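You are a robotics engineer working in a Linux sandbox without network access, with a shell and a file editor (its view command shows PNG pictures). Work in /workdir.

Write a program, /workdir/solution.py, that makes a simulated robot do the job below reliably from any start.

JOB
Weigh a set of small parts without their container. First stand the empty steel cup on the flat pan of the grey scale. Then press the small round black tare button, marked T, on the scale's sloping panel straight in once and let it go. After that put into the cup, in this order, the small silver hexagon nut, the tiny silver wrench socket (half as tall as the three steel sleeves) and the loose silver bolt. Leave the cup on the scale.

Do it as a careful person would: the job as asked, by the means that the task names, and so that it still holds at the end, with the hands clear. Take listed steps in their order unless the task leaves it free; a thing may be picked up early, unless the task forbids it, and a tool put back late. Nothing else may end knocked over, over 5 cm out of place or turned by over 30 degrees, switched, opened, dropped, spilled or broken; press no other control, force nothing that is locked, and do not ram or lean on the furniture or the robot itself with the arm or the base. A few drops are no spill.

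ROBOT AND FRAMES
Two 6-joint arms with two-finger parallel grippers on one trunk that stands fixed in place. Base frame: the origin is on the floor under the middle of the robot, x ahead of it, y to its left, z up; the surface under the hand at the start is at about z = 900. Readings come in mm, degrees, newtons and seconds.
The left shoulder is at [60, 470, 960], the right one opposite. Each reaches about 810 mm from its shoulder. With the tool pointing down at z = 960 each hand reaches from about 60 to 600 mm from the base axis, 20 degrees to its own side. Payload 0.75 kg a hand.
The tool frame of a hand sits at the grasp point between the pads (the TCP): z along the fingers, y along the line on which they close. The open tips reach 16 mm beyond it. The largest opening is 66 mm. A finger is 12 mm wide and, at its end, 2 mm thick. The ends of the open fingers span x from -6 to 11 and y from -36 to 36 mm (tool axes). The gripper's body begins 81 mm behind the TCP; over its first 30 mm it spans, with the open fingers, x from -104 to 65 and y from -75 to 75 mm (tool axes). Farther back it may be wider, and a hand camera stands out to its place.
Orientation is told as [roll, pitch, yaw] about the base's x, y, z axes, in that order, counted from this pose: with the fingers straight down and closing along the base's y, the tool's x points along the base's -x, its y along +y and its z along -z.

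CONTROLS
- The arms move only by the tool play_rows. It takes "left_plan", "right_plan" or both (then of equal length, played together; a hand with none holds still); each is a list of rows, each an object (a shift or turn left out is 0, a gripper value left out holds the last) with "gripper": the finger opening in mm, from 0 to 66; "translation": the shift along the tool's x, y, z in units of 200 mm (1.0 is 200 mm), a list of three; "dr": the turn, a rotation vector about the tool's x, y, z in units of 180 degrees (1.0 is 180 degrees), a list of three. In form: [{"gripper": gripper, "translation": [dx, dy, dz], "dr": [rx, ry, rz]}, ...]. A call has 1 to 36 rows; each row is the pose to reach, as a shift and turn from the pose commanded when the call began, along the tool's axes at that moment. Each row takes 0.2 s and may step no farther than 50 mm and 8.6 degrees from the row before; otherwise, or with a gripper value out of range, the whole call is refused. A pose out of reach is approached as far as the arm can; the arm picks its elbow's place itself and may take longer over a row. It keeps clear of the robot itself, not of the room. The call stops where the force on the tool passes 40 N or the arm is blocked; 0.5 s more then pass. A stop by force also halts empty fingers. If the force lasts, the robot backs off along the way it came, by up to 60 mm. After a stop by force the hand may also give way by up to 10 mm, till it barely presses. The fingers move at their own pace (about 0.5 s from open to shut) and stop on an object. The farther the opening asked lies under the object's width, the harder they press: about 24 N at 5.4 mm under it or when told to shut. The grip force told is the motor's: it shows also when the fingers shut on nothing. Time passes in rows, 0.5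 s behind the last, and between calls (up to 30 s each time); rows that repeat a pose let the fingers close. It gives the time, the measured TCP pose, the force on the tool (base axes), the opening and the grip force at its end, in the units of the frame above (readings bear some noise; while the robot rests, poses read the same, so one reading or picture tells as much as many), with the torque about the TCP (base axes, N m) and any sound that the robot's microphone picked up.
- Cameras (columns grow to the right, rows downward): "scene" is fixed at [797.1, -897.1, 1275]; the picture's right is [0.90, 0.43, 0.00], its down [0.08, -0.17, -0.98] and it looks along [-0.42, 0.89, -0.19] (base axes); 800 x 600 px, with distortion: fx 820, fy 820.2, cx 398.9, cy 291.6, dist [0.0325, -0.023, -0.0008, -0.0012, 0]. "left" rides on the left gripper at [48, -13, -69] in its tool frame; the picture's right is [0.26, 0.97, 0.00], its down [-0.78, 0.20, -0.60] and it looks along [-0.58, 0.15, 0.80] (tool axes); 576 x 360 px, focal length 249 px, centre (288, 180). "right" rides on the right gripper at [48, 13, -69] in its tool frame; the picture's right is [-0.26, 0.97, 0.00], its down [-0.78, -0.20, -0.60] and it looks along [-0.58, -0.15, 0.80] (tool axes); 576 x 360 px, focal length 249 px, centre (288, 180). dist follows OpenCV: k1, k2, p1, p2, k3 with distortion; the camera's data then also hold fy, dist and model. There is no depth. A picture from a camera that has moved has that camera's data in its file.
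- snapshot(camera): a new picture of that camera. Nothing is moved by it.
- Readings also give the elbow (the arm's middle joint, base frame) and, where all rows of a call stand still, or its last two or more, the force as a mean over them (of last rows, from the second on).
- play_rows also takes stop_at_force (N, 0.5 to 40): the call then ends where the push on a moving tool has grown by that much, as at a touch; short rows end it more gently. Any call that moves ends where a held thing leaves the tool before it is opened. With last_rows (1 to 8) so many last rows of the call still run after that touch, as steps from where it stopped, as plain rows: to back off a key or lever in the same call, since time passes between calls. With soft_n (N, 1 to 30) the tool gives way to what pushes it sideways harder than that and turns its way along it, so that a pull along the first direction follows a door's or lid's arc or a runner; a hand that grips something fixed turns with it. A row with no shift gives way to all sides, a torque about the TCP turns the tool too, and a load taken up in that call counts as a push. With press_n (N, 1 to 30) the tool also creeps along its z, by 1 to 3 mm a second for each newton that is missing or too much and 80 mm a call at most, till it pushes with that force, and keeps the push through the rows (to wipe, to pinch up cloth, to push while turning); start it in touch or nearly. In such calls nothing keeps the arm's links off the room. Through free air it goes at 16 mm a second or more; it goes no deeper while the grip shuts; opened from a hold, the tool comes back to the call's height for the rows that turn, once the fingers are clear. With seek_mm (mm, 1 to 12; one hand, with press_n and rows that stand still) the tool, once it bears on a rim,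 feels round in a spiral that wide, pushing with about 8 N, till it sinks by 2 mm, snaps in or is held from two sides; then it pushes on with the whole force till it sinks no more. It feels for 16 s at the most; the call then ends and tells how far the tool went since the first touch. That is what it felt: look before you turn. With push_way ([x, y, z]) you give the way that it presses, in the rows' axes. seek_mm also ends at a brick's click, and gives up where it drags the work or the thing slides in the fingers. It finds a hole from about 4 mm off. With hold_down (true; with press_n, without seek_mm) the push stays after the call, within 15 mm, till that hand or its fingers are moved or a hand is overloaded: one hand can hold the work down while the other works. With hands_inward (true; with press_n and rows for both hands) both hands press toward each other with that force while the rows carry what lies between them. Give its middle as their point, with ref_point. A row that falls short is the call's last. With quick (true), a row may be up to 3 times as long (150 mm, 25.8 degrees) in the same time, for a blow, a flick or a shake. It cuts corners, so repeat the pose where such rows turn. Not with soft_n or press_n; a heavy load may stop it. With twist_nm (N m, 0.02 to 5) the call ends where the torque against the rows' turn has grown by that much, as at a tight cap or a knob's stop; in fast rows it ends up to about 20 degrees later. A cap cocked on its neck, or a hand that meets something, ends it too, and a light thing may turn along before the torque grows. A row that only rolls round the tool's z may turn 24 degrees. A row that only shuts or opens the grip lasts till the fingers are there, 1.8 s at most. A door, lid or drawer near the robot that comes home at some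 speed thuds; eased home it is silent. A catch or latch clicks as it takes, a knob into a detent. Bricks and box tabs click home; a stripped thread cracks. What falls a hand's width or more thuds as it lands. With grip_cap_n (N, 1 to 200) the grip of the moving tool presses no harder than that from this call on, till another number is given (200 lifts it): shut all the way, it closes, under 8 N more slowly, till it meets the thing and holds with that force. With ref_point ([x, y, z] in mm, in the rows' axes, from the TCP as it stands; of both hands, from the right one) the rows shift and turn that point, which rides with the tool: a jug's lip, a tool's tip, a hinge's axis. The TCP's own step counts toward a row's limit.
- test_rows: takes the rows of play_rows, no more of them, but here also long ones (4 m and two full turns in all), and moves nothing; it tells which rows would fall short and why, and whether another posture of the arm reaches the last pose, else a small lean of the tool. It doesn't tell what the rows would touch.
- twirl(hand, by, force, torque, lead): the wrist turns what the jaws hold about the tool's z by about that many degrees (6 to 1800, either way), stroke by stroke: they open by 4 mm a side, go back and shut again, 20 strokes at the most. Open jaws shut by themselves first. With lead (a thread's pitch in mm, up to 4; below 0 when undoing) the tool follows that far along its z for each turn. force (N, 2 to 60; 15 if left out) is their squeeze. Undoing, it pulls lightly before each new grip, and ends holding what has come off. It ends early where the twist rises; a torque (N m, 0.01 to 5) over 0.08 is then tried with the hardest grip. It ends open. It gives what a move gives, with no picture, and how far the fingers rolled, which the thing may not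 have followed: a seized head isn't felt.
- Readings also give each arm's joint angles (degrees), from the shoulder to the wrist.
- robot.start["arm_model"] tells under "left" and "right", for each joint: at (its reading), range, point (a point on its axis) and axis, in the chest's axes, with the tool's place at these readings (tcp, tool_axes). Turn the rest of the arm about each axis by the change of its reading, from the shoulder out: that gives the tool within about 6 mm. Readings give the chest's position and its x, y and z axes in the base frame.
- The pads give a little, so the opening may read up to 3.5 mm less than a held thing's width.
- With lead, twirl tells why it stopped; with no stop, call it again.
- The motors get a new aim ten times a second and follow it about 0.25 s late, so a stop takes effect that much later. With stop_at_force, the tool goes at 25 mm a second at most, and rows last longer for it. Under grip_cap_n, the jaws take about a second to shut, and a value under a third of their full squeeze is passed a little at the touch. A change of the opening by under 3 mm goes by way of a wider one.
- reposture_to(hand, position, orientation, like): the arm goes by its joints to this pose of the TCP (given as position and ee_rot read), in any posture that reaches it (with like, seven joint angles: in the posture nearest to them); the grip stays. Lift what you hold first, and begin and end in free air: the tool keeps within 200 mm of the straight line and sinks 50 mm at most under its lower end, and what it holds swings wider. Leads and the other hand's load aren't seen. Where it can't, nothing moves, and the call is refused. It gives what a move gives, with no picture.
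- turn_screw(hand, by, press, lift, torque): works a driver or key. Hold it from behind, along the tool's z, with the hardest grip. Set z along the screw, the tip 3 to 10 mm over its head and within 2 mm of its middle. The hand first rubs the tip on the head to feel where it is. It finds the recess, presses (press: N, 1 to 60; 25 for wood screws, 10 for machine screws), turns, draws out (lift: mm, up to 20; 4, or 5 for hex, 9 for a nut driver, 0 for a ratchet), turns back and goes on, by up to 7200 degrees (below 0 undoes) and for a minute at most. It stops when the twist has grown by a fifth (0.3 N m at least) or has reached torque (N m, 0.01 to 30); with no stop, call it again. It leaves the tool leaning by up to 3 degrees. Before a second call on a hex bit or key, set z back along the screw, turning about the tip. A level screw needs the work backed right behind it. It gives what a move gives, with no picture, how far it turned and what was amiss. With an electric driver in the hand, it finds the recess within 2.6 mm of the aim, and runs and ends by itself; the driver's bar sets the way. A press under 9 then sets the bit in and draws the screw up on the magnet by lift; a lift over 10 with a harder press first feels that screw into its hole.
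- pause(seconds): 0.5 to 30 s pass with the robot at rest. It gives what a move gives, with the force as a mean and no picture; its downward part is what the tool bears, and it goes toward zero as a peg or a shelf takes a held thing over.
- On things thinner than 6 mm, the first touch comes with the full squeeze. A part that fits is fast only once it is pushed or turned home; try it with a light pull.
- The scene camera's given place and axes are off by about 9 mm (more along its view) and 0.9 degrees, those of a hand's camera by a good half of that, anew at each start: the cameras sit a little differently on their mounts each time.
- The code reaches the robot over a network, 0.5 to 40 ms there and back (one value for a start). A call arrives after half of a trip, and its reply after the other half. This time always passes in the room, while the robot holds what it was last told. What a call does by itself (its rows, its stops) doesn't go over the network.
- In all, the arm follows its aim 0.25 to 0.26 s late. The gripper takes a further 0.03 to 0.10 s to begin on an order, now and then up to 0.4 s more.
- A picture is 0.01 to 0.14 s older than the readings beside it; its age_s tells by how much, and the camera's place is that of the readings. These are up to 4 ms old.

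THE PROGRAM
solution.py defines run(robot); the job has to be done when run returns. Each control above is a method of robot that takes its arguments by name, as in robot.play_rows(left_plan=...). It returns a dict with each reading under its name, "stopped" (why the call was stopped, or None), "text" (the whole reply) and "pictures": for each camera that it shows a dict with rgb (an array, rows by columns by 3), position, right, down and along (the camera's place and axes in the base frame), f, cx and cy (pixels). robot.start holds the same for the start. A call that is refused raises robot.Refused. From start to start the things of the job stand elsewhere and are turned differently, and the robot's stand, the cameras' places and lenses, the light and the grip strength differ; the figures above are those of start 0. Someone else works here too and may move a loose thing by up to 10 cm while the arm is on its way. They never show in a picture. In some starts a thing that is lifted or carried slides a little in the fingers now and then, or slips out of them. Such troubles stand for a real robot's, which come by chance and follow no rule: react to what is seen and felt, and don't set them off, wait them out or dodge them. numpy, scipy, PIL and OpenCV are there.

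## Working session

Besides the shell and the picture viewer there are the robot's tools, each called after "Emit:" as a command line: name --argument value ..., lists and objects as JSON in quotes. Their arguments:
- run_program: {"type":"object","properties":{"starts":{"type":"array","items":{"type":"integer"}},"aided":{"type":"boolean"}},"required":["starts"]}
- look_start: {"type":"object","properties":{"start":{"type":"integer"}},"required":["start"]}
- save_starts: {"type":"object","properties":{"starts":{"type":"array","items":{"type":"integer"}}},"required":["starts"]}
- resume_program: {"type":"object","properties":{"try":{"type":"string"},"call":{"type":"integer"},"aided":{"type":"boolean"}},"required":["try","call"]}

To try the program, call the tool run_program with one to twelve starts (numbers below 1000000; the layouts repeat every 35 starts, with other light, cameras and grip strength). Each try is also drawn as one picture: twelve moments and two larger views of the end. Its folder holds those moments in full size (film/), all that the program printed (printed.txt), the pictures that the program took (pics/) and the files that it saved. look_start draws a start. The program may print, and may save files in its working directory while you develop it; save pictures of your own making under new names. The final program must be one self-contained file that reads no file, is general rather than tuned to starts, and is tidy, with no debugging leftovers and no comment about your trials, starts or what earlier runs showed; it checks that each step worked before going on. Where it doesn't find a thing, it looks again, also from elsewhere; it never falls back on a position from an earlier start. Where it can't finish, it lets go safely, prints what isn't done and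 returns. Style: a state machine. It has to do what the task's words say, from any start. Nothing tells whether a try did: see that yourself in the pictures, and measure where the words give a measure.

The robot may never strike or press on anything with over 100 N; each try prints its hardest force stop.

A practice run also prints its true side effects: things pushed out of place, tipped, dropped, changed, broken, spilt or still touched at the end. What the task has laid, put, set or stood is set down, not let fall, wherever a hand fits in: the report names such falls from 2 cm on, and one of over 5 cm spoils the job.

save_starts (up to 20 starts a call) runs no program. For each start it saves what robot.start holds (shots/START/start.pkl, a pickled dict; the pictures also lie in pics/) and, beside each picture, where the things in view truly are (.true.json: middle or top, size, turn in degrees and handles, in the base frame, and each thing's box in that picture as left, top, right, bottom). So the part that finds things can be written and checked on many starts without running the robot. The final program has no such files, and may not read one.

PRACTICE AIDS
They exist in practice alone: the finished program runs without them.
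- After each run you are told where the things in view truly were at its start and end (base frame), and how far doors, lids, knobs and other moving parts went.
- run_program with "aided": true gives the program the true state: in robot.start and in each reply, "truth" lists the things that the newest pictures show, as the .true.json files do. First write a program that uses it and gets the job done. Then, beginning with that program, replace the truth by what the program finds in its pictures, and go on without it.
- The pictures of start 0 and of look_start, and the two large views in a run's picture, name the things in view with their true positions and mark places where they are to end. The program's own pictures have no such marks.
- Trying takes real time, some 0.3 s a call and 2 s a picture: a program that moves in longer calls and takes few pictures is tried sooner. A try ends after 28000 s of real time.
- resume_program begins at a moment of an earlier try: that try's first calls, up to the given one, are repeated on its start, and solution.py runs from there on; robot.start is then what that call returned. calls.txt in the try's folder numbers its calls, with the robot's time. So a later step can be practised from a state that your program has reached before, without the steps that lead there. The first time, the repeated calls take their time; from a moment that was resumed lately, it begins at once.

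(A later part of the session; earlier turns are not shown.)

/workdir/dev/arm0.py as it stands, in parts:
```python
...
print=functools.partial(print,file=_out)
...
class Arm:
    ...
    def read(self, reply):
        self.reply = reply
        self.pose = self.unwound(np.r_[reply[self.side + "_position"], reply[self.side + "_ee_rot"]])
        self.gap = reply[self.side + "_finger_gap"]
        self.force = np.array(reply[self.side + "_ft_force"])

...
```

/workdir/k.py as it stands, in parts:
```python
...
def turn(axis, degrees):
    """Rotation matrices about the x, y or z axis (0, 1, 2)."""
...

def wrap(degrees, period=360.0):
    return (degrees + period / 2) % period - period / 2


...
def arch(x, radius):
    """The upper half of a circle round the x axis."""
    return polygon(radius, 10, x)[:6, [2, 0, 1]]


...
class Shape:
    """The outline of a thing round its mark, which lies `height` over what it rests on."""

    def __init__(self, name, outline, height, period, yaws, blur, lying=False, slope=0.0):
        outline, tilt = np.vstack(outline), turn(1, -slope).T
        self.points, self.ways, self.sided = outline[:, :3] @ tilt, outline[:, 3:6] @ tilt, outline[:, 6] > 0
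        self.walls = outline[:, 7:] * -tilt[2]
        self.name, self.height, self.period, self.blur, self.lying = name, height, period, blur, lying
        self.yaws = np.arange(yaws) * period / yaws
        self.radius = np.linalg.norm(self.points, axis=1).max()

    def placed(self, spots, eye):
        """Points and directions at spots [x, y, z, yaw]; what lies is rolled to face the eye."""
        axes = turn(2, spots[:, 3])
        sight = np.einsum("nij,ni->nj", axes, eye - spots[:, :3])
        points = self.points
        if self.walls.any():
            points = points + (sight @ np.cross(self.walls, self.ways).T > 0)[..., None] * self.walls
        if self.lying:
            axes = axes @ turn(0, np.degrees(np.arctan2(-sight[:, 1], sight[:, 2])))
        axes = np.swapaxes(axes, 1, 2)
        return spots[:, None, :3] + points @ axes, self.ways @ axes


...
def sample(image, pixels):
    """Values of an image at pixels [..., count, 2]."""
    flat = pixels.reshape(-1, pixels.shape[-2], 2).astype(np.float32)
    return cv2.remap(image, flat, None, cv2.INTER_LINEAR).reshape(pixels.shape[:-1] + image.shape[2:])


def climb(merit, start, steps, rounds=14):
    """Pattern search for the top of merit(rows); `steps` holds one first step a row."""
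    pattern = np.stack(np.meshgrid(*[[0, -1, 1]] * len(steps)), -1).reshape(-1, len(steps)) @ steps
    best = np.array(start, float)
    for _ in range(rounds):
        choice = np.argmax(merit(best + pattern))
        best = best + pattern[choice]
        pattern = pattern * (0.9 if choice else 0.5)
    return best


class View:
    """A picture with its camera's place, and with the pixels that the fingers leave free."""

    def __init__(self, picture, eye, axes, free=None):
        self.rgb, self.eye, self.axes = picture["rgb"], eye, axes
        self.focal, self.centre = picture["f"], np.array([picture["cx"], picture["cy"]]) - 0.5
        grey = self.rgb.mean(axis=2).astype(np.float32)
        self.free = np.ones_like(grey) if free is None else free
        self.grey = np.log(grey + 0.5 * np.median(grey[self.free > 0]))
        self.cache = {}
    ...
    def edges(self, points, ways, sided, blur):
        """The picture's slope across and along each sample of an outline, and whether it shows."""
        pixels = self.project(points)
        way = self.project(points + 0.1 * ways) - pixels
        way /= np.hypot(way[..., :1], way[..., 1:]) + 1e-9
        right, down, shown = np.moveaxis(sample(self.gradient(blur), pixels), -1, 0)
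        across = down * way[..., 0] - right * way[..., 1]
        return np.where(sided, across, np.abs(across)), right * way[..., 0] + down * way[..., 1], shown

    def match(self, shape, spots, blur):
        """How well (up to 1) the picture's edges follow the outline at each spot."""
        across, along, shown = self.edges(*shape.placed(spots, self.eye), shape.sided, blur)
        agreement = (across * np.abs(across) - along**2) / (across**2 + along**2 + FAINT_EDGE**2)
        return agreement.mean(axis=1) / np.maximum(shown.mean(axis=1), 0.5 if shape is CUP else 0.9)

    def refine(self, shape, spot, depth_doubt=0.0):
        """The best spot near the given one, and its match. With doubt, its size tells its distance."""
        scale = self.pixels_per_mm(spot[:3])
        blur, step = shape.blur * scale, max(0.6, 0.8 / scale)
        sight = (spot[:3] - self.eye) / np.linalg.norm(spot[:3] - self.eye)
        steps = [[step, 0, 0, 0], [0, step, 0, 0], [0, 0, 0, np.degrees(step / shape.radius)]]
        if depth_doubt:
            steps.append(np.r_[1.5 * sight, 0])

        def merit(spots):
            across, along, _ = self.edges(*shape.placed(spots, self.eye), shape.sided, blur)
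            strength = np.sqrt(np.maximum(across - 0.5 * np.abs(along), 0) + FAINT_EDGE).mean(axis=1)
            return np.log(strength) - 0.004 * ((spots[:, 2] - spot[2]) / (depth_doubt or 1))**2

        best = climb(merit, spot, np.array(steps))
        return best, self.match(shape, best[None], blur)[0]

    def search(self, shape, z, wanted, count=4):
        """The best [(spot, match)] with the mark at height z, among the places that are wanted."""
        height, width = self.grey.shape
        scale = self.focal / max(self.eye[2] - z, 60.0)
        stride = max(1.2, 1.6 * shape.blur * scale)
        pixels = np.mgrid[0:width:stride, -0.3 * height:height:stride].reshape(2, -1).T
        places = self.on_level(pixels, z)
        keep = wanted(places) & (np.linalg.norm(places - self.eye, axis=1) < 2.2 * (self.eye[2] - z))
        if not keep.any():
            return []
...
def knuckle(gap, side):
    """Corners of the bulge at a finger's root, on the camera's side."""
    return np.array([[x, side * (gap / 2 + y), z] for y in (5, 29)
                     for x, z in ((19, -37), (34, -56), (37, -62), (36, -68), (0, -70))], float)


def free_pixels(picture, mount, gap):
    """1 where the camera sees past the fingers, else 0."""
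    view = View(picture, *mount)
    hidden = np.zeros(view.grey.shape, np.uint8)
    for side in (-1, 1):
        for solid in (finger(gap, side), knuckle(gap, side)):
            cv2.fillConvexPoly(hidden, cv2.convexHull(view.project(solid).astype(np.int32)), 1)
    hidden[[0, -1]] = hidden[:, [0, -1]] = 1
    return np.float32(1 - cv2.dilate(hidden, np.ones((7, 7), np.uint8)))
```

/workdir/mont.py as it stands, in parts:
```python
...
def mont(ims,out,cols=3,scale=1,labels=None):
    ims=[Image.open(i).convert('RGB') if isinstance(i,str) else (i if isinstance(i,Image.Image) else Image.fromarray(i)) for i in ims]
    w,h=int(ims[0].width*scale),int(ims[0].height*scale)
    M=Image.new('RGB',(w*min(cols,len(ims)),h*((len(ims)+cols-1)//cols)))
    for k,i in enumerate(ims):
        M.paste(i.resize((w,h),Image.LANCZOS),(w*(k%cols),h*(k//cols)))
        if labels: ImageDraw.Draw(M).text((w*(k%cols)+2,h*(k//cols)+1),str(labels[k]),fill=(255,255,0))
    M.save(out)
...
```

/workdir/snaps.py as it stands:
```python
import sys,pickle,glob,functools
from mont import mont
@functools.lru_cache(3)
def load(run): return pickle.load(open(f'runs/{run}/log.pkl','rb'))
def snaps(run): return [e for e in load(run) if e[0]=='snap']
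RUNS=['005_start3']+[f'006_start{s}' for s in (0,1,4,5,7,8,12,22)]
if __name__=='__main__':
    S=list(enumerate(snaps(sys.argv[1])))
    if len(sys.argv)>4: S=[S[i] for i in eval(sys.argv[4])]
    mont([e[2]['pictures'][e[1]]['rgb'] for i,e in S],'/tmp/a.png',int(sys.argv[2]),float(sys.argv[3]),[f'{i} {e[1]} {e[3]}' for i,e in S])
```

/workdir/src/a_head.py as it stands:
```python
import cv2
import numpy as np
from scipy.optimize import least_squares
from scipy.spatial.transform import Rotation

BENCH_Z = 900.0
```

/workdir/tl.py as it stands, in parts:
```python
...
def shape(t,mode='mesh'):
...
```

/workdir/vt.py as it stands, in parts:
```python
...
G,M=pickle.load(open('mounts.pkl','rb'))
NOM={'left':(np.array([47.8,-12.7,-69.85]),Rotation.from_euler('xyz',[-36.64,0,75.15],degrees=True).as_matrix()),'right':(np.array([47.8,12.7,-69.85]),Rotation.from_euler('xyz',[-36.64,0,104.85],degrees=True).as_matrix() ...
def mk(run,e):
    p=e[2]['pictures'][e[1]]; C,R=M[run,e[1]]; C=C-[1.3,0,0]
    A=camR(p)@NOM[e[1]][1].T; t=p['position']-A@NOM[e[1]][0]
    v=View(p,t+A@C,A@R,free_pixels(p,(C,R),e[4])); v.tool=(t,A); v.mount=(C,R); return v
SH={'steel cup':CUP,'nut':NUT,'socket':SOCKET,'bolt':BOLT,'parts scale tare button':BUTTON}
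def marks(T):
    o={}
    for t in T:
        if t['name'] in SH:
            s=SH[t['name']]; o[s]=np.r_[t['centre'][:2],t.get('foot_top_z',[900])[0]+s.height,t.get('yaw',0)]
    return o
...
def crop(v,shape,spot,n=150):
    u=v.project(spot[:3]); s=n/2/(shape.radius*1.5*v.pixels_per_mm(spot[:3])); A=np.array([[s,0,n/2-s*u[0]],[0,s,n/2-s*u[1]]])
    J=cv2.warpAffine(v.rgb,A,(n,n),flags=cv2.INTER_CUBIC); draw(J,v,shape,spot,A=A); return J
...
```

View /tmp/a.png

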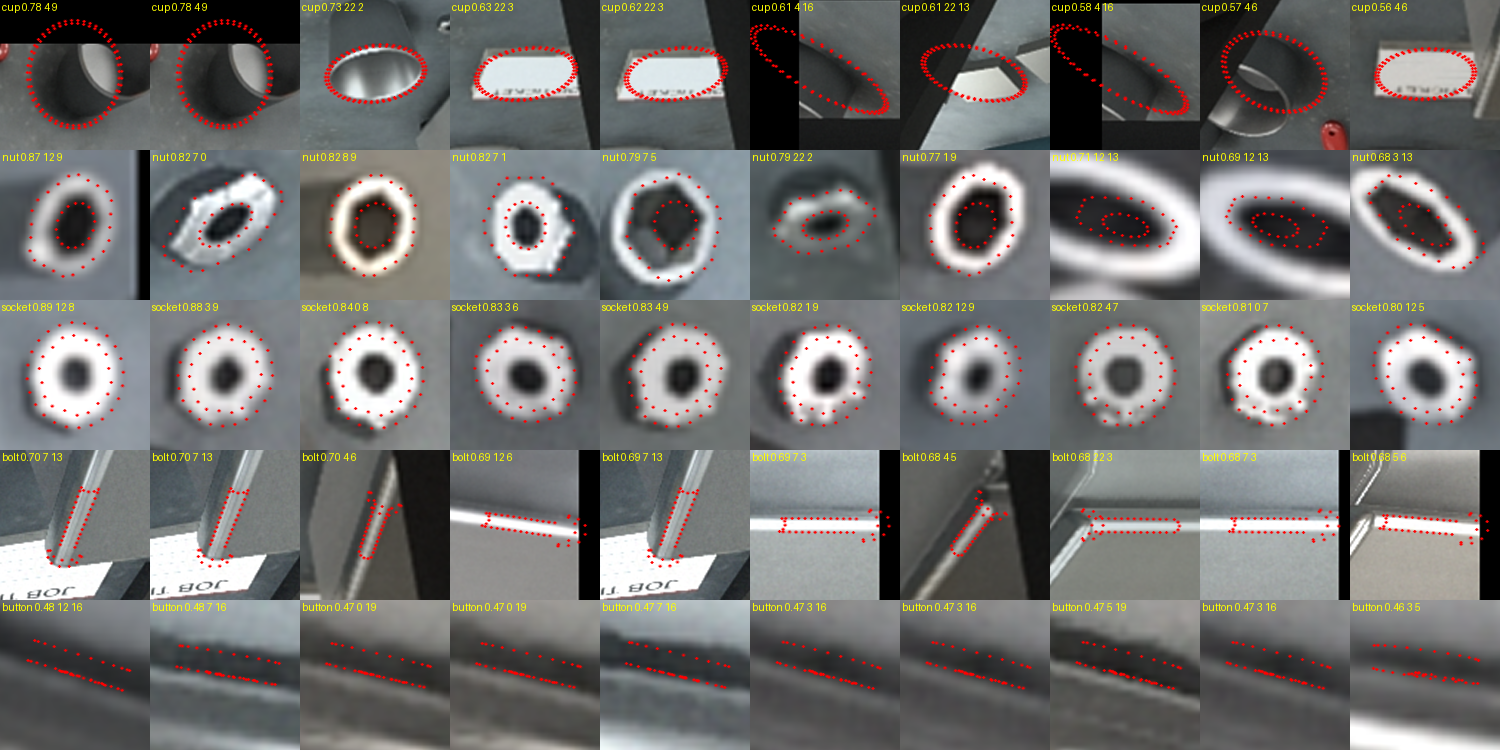

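```bash
cd /workdir && cat > src/c_vision.py <<'E'


# --------------------------------------------------------------------------
# Seeing. Things are found by laying their outlines over a picture's edges.
# A spot is [x, y, z, yaw] of a thing's mark.
# --------------------------------------------------------------------------

EDGE, DARK_LEFT, QUIET = range(3)
FAINT_EDGE = 0.015
PANEL_SLOPE = 30.7


def strokes(corners, count, kind=EDGE, wall=0.0):
    """Samples along a path: any edge, one that is darker on its left, or none. A wall may fall from it."""
    corners = np.asarray(corners, float)
    steps = np.diff(corners, axis=0)
    points = corners[:-1, None] + steps[:, None] * ((np.arange(count) + 0.5) / count)[:, None]
    ways = np.repeat(unit(steps), count, axis=0)
    return np.c_[points.reshape(-1, 3), ways, np.tile([kind, wall], (len(ways), 1))]


def polygon(radius, corners, z=0.0):
    angles = np.linspace(0, 2 * np.pi, corners + 1)
    return np.c_[radius * np.cos(angles), radius * np.sin(angles), np.full(corners + 1, z)]


def arch(x, radius):
    """The upper half of a circle round the x axis."""
    return strokes(polygon(radius, 10, x)[:6, [2, 0, 1]], 1)


def flanks(back, front, radius, count, kind=EDGE):
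    """Both sides of a rod along the x axis, with the ground on their left."""
    return np.r_[strokes([[back, radius, 0], [front, radius, 0]], count, kind),
                 strokes([[front, -radius, 0], [back, -radius, 0]], count, kind)]


class Shape:
    """The outline of a thing round its mark, which lies `height` over what it rests on."""

    def __init__(self, name, outline, height, yaws, blur, stride, lying=False, slope=0.0):
        outline, tilt = np.vstack(outline), turn(1, -slope).T
        self.points, self.ways, self.kinds = outline[:, :3] @ tilt, outline[:, 3:6] @ tilt, outline[:, 6]
        self.facing, self.walls = tilt[2], outline[:, 7:] * -tilt[2]
        self.name, self.height, self.yaws, self.lying = name, height, yaws, lying
        self.blur, self.stride = blur, stride
        self.radius = np.linalg.norm(self.points[self.kinds != QUIET], axis=1).max()

    def placed(self, spots, eye):
        """Points and directions of the outline at each spot; what lies is rolled to face the eye."""
        axes = turn(2, spots[:, 3])
        sight = np.einsum("nij,ni->nj", axes, eye - spots[:, :3])
        points = self.points
        if self.walls.any():
            points = points + (sight @ np.cross(self.walls, self.ways).T > 0)[..., None] * self.walls
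        if self.lying:
            axes = axes @ turn(0, np.degrees(np.arctan2(-sight[:, 1], sight[:, 2])))
        axes = np.swapaxes(axes, 1, 2)
        return spots[:, None, :3] + points @ axes, self.ways @ axes


LETTER_T = [[5, 4, 0], [5, -4, 0], [3, -4, 0], [3, -1.1, 0], [-4.2, -1.1, 0],
            [-4.2, 1.1, 0], [3, 1.1, 0], [3, 4, 0], [5, 4, 0]]

CUP = Shape("cup", [strokes(polygon(35.35, 36), 1), strokes(polygon(33.4, 36), 1),
                    strokes(polygon(41, 18), 1, QUIET)], 50.0, [0], 0.5, 2.2)
NUT = Shape("nut", [strokes(polygon(4.1, 16), 1, DARK_LEFT), strokes(polygon(9.6, 6, -0.7), 4),
                    strokes(polygon(6.5, 12), 1, QUIET)], 8.0, [0, 20, 40], 0.5, 1.2)
SOCKET = Shape("socket", [strokes(polygon(8.9, 24), 1), strokes(polygon(7.2, 6), 3),
                          strokes(polygon(3.6, 12), 1, QUIET)], 28.0, [0, 20, 40], 0.4, 1.0)
BOLT = Shape("bolt", [flanks(-27, 20, 4.0, 10, DARK_LEFT), flanks(23, 28, 9.3, 1), arch(-28.5, 4.2), arch(22, 9),
                      arch(28.7, 9), flanks(-44, -35, 4.0, 2, QUIET), flanks(38, 47, 4.0, 2, QUIET)],
             8.5, range(0, 180, 10), 0.8, 3.0, lying=True)
BUTTON = Shape("button", [strokes(polygon(8.45, 24), 1, DARK_LEFT, wall=3.5), strokes(LETTER_T, 2, DARK_LEFT),
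                          strokes(polygon(14, 12, -3.5), 1, QUIET)], 66.0, range(-40, 41, 20), 0.5, 1.2,
               slope=PANEL_SLOPE)


def sample(image, pixels):
    """Values of an image at pixels [..., count, 2]."""
    flat = pixels.reshape(-1, pixels.shape[-2], 2).astype(np.float32)
    return cv2.remap(image, flat, None, cv2.INTER_LINEAR).reshape(pixels.shape[:-1] + image.shape[2:])


def climb(merit, start, steps, rounds=14):
    """Pattern search for the top of merit(rows); `steps` holds one first step a row."""
    pattern = grid(*[[0, -1, 1]] * len(steps)) @ steps
    best = np.array(start, float)
    for _ in range(rounds):
        choice = np.argmax(merit(best + pattern))
        best = best + pattern[choice]
        pattern = pattern * (0.9 if choice else 0.5)
    return best


class View:
    """A picture with its camera's place, and with the pixels that the fingers leave free."""

    def __init__(self, picture, eye, axes, free=None):
        self.rgb, self.eye, self.axes = picture["rgb"], eye, axes
        self.focal, self.centre = picture["f"], np.array([picture["cx"], picture["cy"]]) - 0.5
        grey = self.rgb.mean(axis=2).astype(np.float32)
        self.free = np.ones_like(grey) if free is None else free
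        self.grey = np.log(grey + 0.5 * np.median(grey[self.free > 0]) + 1)
        self.cache = {}

    def project(self, points):
        local = (points - self.eye) @ self.axes
        return local[..., :2] / np.maximum(local[..., 2:], 1.0) * self.focal + self.centre

    def on_level(self, pixels, z):
        rays = np.c_[(pixels - self.centre) / self.focal, np.ones(len(pixels))] @ self.axes.T
        return self.eye + rays * ((z - self.eye[2]) / np.minimum(rays[:, 2:], -1e-3))

    def pixels_per_mm(self, point):
        return self.focal / max((point - self.eye) @ self.axes[:, 2], 40.0)

    def gradient(self, blur):
        blur = round(max(blur, 0.6), 1)
        if blur not in self.cache:
            down, right = np.gradient(cv2.GaussianBlur(self.grey, (0, 0), blur))
            self.cache[blur] = np.dstack([right * self.free, down * self.free, self.free])
        return self.cache[blur]

    def edges(self, points, ways, kinds, blur):
        """The picture's slope across and along each sample of an outline, and whether it shows."""
        pixels = self.project(points)
        way = self.project(points + 0.1 * ways) - pixels
        way /= np.hypot(way[..., :1], way[..., 1:]) + 1e-9
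        right, down, shown = np.moveaxis(sample(self.gradient(blur), pixels), -1, 0)
        across = down * way[..., 0] - right * way[..., 1]
        return np.where(kinds == DARK_LEFT, across, np.abs(across)), right * way[..., 0] + down * way[..., 1], shown

    def match(self, shape, spots, blur):
        """How well (up to 1) the picture's edges follow the outline at each spot."""
        across, along, shown = self.edges(*shape.placed(spots, self.eye), shape.kinds, blur)
        drawn = shape.kinds != QUIET
        unrest = across[:, ~drawn].sum(axis=1) / np.maximum(shown[:, ~drawn].sum(axis=1), 1)
        floor = FAINT_EDGE**2 + unrest[:, None]**2
        agreement = (across * np.abs(across) - along**2) / (across**2 + along**2 + floor)
        return agreement[:, drawn].mean(axis=1) / np.maximum(shown[:, drawn].mean(axis=1), 0.65 if shape is CUP else 1)

    def refine(self, shape, spot, depth_doubt=0.0):
        """The best spot near the given one, and its match. With doubt, its size tells its distance."""
        scale = self.pixels_per_mm(spot[:3])
        blur, step = shape.blur * scale, max(0.45 * shape.stride, 0.8 / scale)
        steps = [[step, 0, 0, 0], [0, step, 0, 0]]
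        if len(shape.yaws) > 1:
            steps.append([0, 0, 0, np.degrees(step / shape.radius)])
        if depth_doubt:
            steps.append(np.r_[1.5 * unit(spot[:3] - self.eye), 0])

        def merit(spots):
            across, along, _ = self.edges(*shape.placed(spots, self.eye), shape.kinds, blur)
            strength = np.sqrt(np.maximum(across - 0.5 * np.abs(along), 0) + FAINT_EDGE) @ (shape.kinds != QUIET)
            return np.log(strength) - 0.004 * ((spots[:, 2] - spot[2]) / (depth_doubt or 1))**2

        best = climb(merit, spot, np.array(steps))
        return best, self.match(shape, best[None], blur)[0]

    def search(self, shape, z, wanted, count=3):
        """The best [(spot, match)] with the mark at height z, among the places that are wanted."""
        height, width = self.grey.shape
        stride = max(1.2, shape.stride * self.focal / max(1.15 * (self.eye[2] - z), 80.0))
        pixels = grid(np.arange(0, width, stride), np.arange(0, height, stride))
        places = self.on_level(pixels, z)
        sight = unit(self.eye - places)
        keep = wanted(places) & (sight @ shape.facing > 0.55) & (sight[:, 2] > 0.3)
        if not keep.any():
            return []
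        scale = self.pixels_per_mm(np.median(places[keep], axis=0))
        blur = 0.5 * shape.stride * scale
        if shape is not CUP:
            slope = np.linalg.norm(self.gradient(blur)[..., :2], axis=2)
            busy = cv2.GaussianBlur(np.float32(slope > FAINT_EDGE), (0, 0), 7 * scale) * self.free
            keep &= busy[tuple(pixels.astype(int).T[::-1])] > 0.25
        places = places[keep]
        if not len(places):
            return []
        matches = np.array([
            np.concatenate([self.match(shape, np.c_[batch, np.full(len(batch), yaw)], blur)
                            for batch in np.array_split(places, len(places) // 400 + 1)])
            for yaw in shape.yaws])
        best, found = matches.max(axis=0), []
        while len(found) < count and best.max() > 0.15:
            index = best.argmax()
            yaw = shape.yaws[matches[:, index].argmax()]
            fits = [self.refine(shape, np.r_[places[index], yaw + half]) for half in (0, 180)[:1 + shape.lying]]
            found.append(max(fits, key=lambda fit: fit[1]))
            best[np.linalg.norm(places - places[index], axis=1) < 5] = 0
        return sorted(found, key=lambda fit: -fit[1])


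def finger_edges(gap, side, back):
    """Points, `back` mm from a finger's end, on its four long edges: front inner and outer, then the rear ones."""
    back = np.asarray(back, float)
    return np.array([np.c_[x, side * (gap / 2 + y), 14.5 - back]
                     for x in (7.85 + 0.203 * back, -1.8 - 0.368 * back)
                     for y in (0.101 * back, 2.43 + 0.426 * np.minimum(back, 60))])


def knuckle(gap, side):
    """Corners of the bulge at a finger's root, on the camera's side."""
    return np.array([[x, side * (gap / 2 + y), z] for y in (5, 29)
                     for x, z in ((19, -38), (34, -57), (37, -63), (36, -69), (0, -71))], float)


def free_pixels(picture, mount, gap):
    """1 where the camera sees past the fingers, else 0."""
    view = View(picture, *mount)
    hidden = np.zeros(view.grey.shape, np.uint8)
    for side in (-1, 1):
        for solid in (finger_edges(gap, side, [0, 85]).reshape(-1, 3), knuckle(gap, side)):
            cv2.fillConvexPoly(hidden, cv2.convexHull(view.project(solid).astype(np.int32)), 1)
    hidden[[0, -1]] = hidden[:, [0, -1]] = 1
    return np.float32(1 - cv2.dilate(hidden, np.ones((7, 7), np.uint8)))


def fit_mount(pictures, mount, gap):
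    """The camera's true place and axes on the hand, from where its pictures show the open fingers."""
    lines = []
    for side in (-1, 1):
        edges = finger_edges(gap, side, [0, 2, 34, 55])
        lines += [strokes(edges[1, [1, 2]], 14), strokes(edges[2, [1, 3]], 14), strokes(edges[[0, 2], 0], 8)[1:-1]]
    points, ways = np.hsplit(np.vstack(lines)[:, :6], 2)
    view = View(dict(pictures[0], rgb=np.mean([picture["rgb"] for picture in pictures], axis=0)), *mount)
    shifts = grid(range(-12, 13), range(-12, 13), np.arange(-21, 22, 1.5)) @ mount[1].T
    strength = np.sqrt(view.edges(points - shifts[:, None], ways, EDGE, 2.0)[0]).mean(axis=1)
    change = np.r_[shifts[strength.argmax()], 0, 0, 0]
    view.grey, view.cache = np.exp(view.grey), {}

    def remount(change):
        view.eye = mount[0] + change[:3]
        view.axes = Rotation.from_rotvec(change[3:], degrees=True).as_matrix() @ mount[1]
        return view.project(points)

    for span in (6, 4, 3, 2):
        pixels = remount(change)
        normals = unit(view.project(points + 0.1 * ways) - pixels)[:, ::-1] * [1, -1]
        offsets = np.arange(-span, span + 0.01, 0.1)
        slopes = sample(view.gradient(0.8), pixels[:, None] + offsets[:, None] * normals[:, None])[..., :2]
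        slopes = np.abs(np.einsum("nki,ni->nk", slopes, normals))
        peaks = np.maximum(slopes - 0.7 * slopes.max(axis=1, keepdims=True), 0) + 1e-9
        seen = pixels + (peaks @ offsets / peaks.sum(axis=1))[:, None] * normals
        change = least_squares(lambda c: np.r_[((remount(c) - seen) * normals).sum(axis=1), c[:3] / 13, c[3:] / 1.2],
                               change, loss="soft_l1", f_scale=0.4).x
    remount(change)
    return view.eye, view.axes
E
python3 - <<'E'
s=open('/workdir/src/b_kin.py').read()
s=s.replace('''def wrap(''','''def unit(vectors):
    return vectors / np.linalg.norm(vectors, axis=-1, keepdims=True)


def grid(*values):
    """All combinations of the values, one a row."""
    return np.stack(np.meshgrid(*values, indexing="ij"), -1).reshape(-1, len(values)).astype(float)


def wrap(''')
open('/workdir/src/b_kin.py','w').write(s)
s=open('/workdir/vt.py').read()
s=s.replace("C=C-[1.3,0,0]","C=C-[1.84,0,1.5]")
open('/workdir/vt.py','w').write(s)
E
cat src/a_head.py src/b_kin.py src/c_vision.py > k.py
cat > t5.py <<'E'
import os; os.environ['OMP_NUM_THREADS']=os.environ['OPENBLAS_NUM_THREADS']='1'
from vt import *
import time,multiprocessing as mp
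cv2.setNumThreads(1)
def work(run):
    out=[]; known={}
    for e in snaps(run)[::-1]: known.update(marks(e[2]['truth']))
    for i,e in enumerate(snaps(run)):
        known.update(marks(e[2]['truth']))
        if e[3]!='survey' and i%3!=1 or e[4]<60 or e[3] in('display','fingers'): continue
        v=mk(run,e)
        for s in SH.values():
            box=([280,100],[520,540]) if s is BUTTON else ([200,-330],[720,420])
            t=time.time(); f=v.search(s,900+s.height,lambda p:((p[:,:2]>box[0])&(p[:,:2]<box[1])).all(1),4); out.append(('T',s.name,time.time()-t))
            m=known.get(s); hit=0; at=m
            for sp,sc in f:
                if m is not None and np.linalg.norm(sp[:2]-m[:2])<42:
                    if sc>hit: hit,at=sc,sp
                else: out.append(('FP',s.name,sc,crop(v,s,sp),run[9:]+' %d'%i))
            if m is not None:
                P,W=s.placed(m[None],v.eye)
                if v.edges(P,W,s.kinds,1)[2].mean()>.95 and unit(v.eye-m[:3])@s.facing>.62: out.append(('TP',s.name,hit,crop(v,s,at),run[9:]+' %d'%i))
    return out
O=sum(mp.Pool(2).map(work,RUNS),[]); o=[];l=[]
for s in SH.values():
    g=lambda k:sorted([a[2:] for a in O if a[:2]==(k,s.name)],key=lambda a:a[0])
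    print(s.name,'t %.2f'%np.mean(g('T')),'TP',[round(float(a[0]),2) for a in g('TP')]); print('   FP',[round(float(a[0]),2) for a in g('FP')[::-1][:14]])
    for a in g('TP')[:5]+g('FP')[::-1][:5]: o.append(a[1]); l.append('%s %.2f %s'%(s.name,a[0],a[2]))
mont(o,'/tmp/a.png',10,1,l)
E
time python3 t5.py
cat > t6.py <<'E'
from vt import *
import time
for run in RUNS:
    for side in ('left','right'):
        S=[e for e in snaps(run) if e[1]==side and e[4]>60]; P=[e[2]['pictures'][side] for e in S]; t=time.time()
        ref=M[run,side][0]-[1.84,0,1.5]
        print(run,side,*[(lambda m:'%s %.2f'%(m[0]-ref,np.degrees(Rotation.from_matrix(m[1].T@M[run,side][1]).magnitude())))(fit_mount(p,NOM[side],66)) for p in ([load(run)[0][2]['pictures'][side]],P[:1],P[:3])],'%.1f'%(time.time()-t))
E
python3 t6.py
```

```text
cup t 0.26 TP [0.5, 0.53, 0.71, 0.74, 0.75, 0.79, 0.82, 0.85, 0.85, 0.86, 0.86, 0.88, 0.88, 0.89, 0.89, 0.91]
   FP [0.68, 0.57, 0.51, 0.48, 0.47, 0.46, 0.44, 0.4, 0.4, 0.39, 0.38, 0.38, 0.37, 0.36]
nut t 0.40 TP [0.31, 0.74, 0.76, 0.79, 0.8, 0.81, 0.81, 0.82, 0.82, 0.82, 0.83, 0.83, 0.83, 0.84, 0.84, 0.84, 0.84, 0.84, 0.85, 0.85, 0.86, 0.86, 0.86, 0.86, 0.87, 0.87, 0.87, 0.87, 0.87, 0.87, 0.87, 0.88, 0.88, 0.89, 0.89, 0.89, 0.89, 0.89, 0.9, 0.9, 0.9, 0.9, 0.91, 0.91, 0.91, 0.92, 0.92, 0.93, 0.93, 0.93]
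   FP [0.7, 0.6, 0.54, 0.54, 0.54, 0.54, 0.53, 0.53, 0.53, 0.53, 0.53, 0.53, 0.51, 0.51]
socket t 0.42 TP [0.33, 0.41, 0.44, 0.47, 0.49, 0.54, 0.54, 0.57, 0.59, 0.62, 0.65, 0.65, 0.67, 0.69, 0.69, 0.75, 0.76, 0.76, 0.79, 0.8, 0.81, 0.81, 0.82, 0.83, 0.83, 0.83, 0.84, 0.84, 0.86, 0.86, 0.87, 0.87, 0.88, 0.88, 0.89, 0.89, 0.89, 0.92, 0.92, 0.93, 0.94, 0.95, 0.96, 0.97, 0.98]
   FP [0.64, 0.61, 0.61, 0.61, 0.6, 0.59, 0.59, 0.57, 0.57, 0.56, 0.55, 0.55, 0.54, 0.53]
bolt t 0.38 TP [0.0, 0.35, 0.45, 0.48, 0.52, 0.55, 0.57, 0.57, 0.61, 0.64, 0.65, 0.65, 0.65, 0.65, 0.66, 0.67, 0.68, 0.69, 0.69, 0.7, 0.71, 0.72, 0.72, 0.72, 0.73, 0.74, 0.75, 0.77, 0.77, 0.78, 0.79, 0.8, 0.8, 0.84, 0.84, 0.86]
   FP [0.6, 0.56, 0.53, 0.53, 0.53, 0.51, 0.51, 0.5, 0.5, 0.5, 0.5, 0.49, 0.48, 0.48]
button t 0.16 TP [0.32, 0.58, 0.61, 0.63, 0.63, 0.64, 0.66, 0.66, 0.67, 0.7, 0.73, 0.73, 0.77, 0.78, 0.79, 0.81, 0.81, 0.81, 0.82]
   FP [0.34, 0.26, 0.24, 0.24, 0.24, 0.23, 0.22, 0.21, 0.21, 0.21, 0.21, 0.21, 0.21, 0.21]
005_start3 left [-0.  -0.3 -0.1] 0.16 [ 0.  -0.2 -0.1] 0.12 [ 0.1 -0.3 -0.1] 0.16 0.7
005_start3 right [ 0.2 -0.1 -0.1] 0.09 [ 0.1 -0.  -0.2] 0.04 [ 0.1  0.  -0.1] 0.03 0.6
006_start0 left [ 0.1 -0.2  0.1] 0.21 [ 0.1 -0.2  0. ] 0.15 [ 0.1 -0.1  0. ] 0.14 0.6
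006_start0 right [ 0.2 -0.1 -0.2] 0.09 [ 0.1  0.  -0.2] 0.03 [ 0.1  0.  -0.1] 0.02 0.6
006_start1 left [ 0.  -0.2  0.1] 0.14 [ 0.  -0.1  0.1] 0.14 [ 0.  -0.2  0.1] 0.12 0.5
006_start1 right [-0.   0.   0.1] 0.01 [ 0. -0. -0.] 0.02 [0.  0.  0.1] 0.02 0.5
006_start4 left [ 0.1 -0.2 -0.1] 0.14 [-0.  -0.1 -0.2] 0.11 [ 0.  -0.  -0.1] 0.09 0.6
006_start4 right [ 0.1  0.  -0.2] 0.01 [ 0.1  0.  -0.2] 0.02 [ 0.1  0.  -0.1] 0.01 0.5
006_start5 left [ 0.1 -0.1 -0. ] 0.10 [ 0.1 -0.2  0. ] 0.17 [ 0.1 -0.2  0. ] 0.13 0.5
006_start5 right [ 0.1  0.1 -0.1] 0.03 [ 0.   0.  -0.2] 0.04 [ 0.   0.  -0.2] 0.02 0.5
006_start7 left [ 0.2 -0.1 -0.1] 0.11 [ 0.2 -0.2 -0.1] 0.13 [ 0.1 -0.2 -0.1] 0.13 0.5
006_start7 right [ 0.1  0.1 -0.1] 0.06 [ 0.2 -0.  -0.1] 0.07 [ 0.1 -0.  -0.1] 0.05 0.5
006_start8 left [ 0.1 -0.2  0.2] 0.19 [ 0.  -0.1  0.1] 0.14 [ 0.  -0.1  0.1] 0.13 0.5
006_start8 right [ 0.1 -0.1  0.1] 0.08 [-0.  -0.  -0.1] 0.03 [ 0. -0.  0.] 0.02 0.5
006_start12 left [ 0.2 -0.2  0. ] 0.21 [ 0.2 -0.1  0.1] 0.22 [ 0.2 -0.2  0.1] 0.21 0.5
006_start12 right [ 0.1 -0.   0. ] 0.02 [ 0.  -0.1 -0.1] 0.07 [ 0.  -0.1  0. ] 0.03 0.5
006_start22 left [-0.  -0.1  0.3] 0.12 [-0.  -0.1  0.2] 0.10 [-0.  -0.2  0.3] 0.15 0.5
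006_start22 right [-0.   0.1  0.2] 0.12 [ 0.  -0.1  0.2] 0.06 [-0.1  0.   0.2] 0.04 0.5
real	1m33.214s
user	2m48.172s
sys	0m0.918s
```

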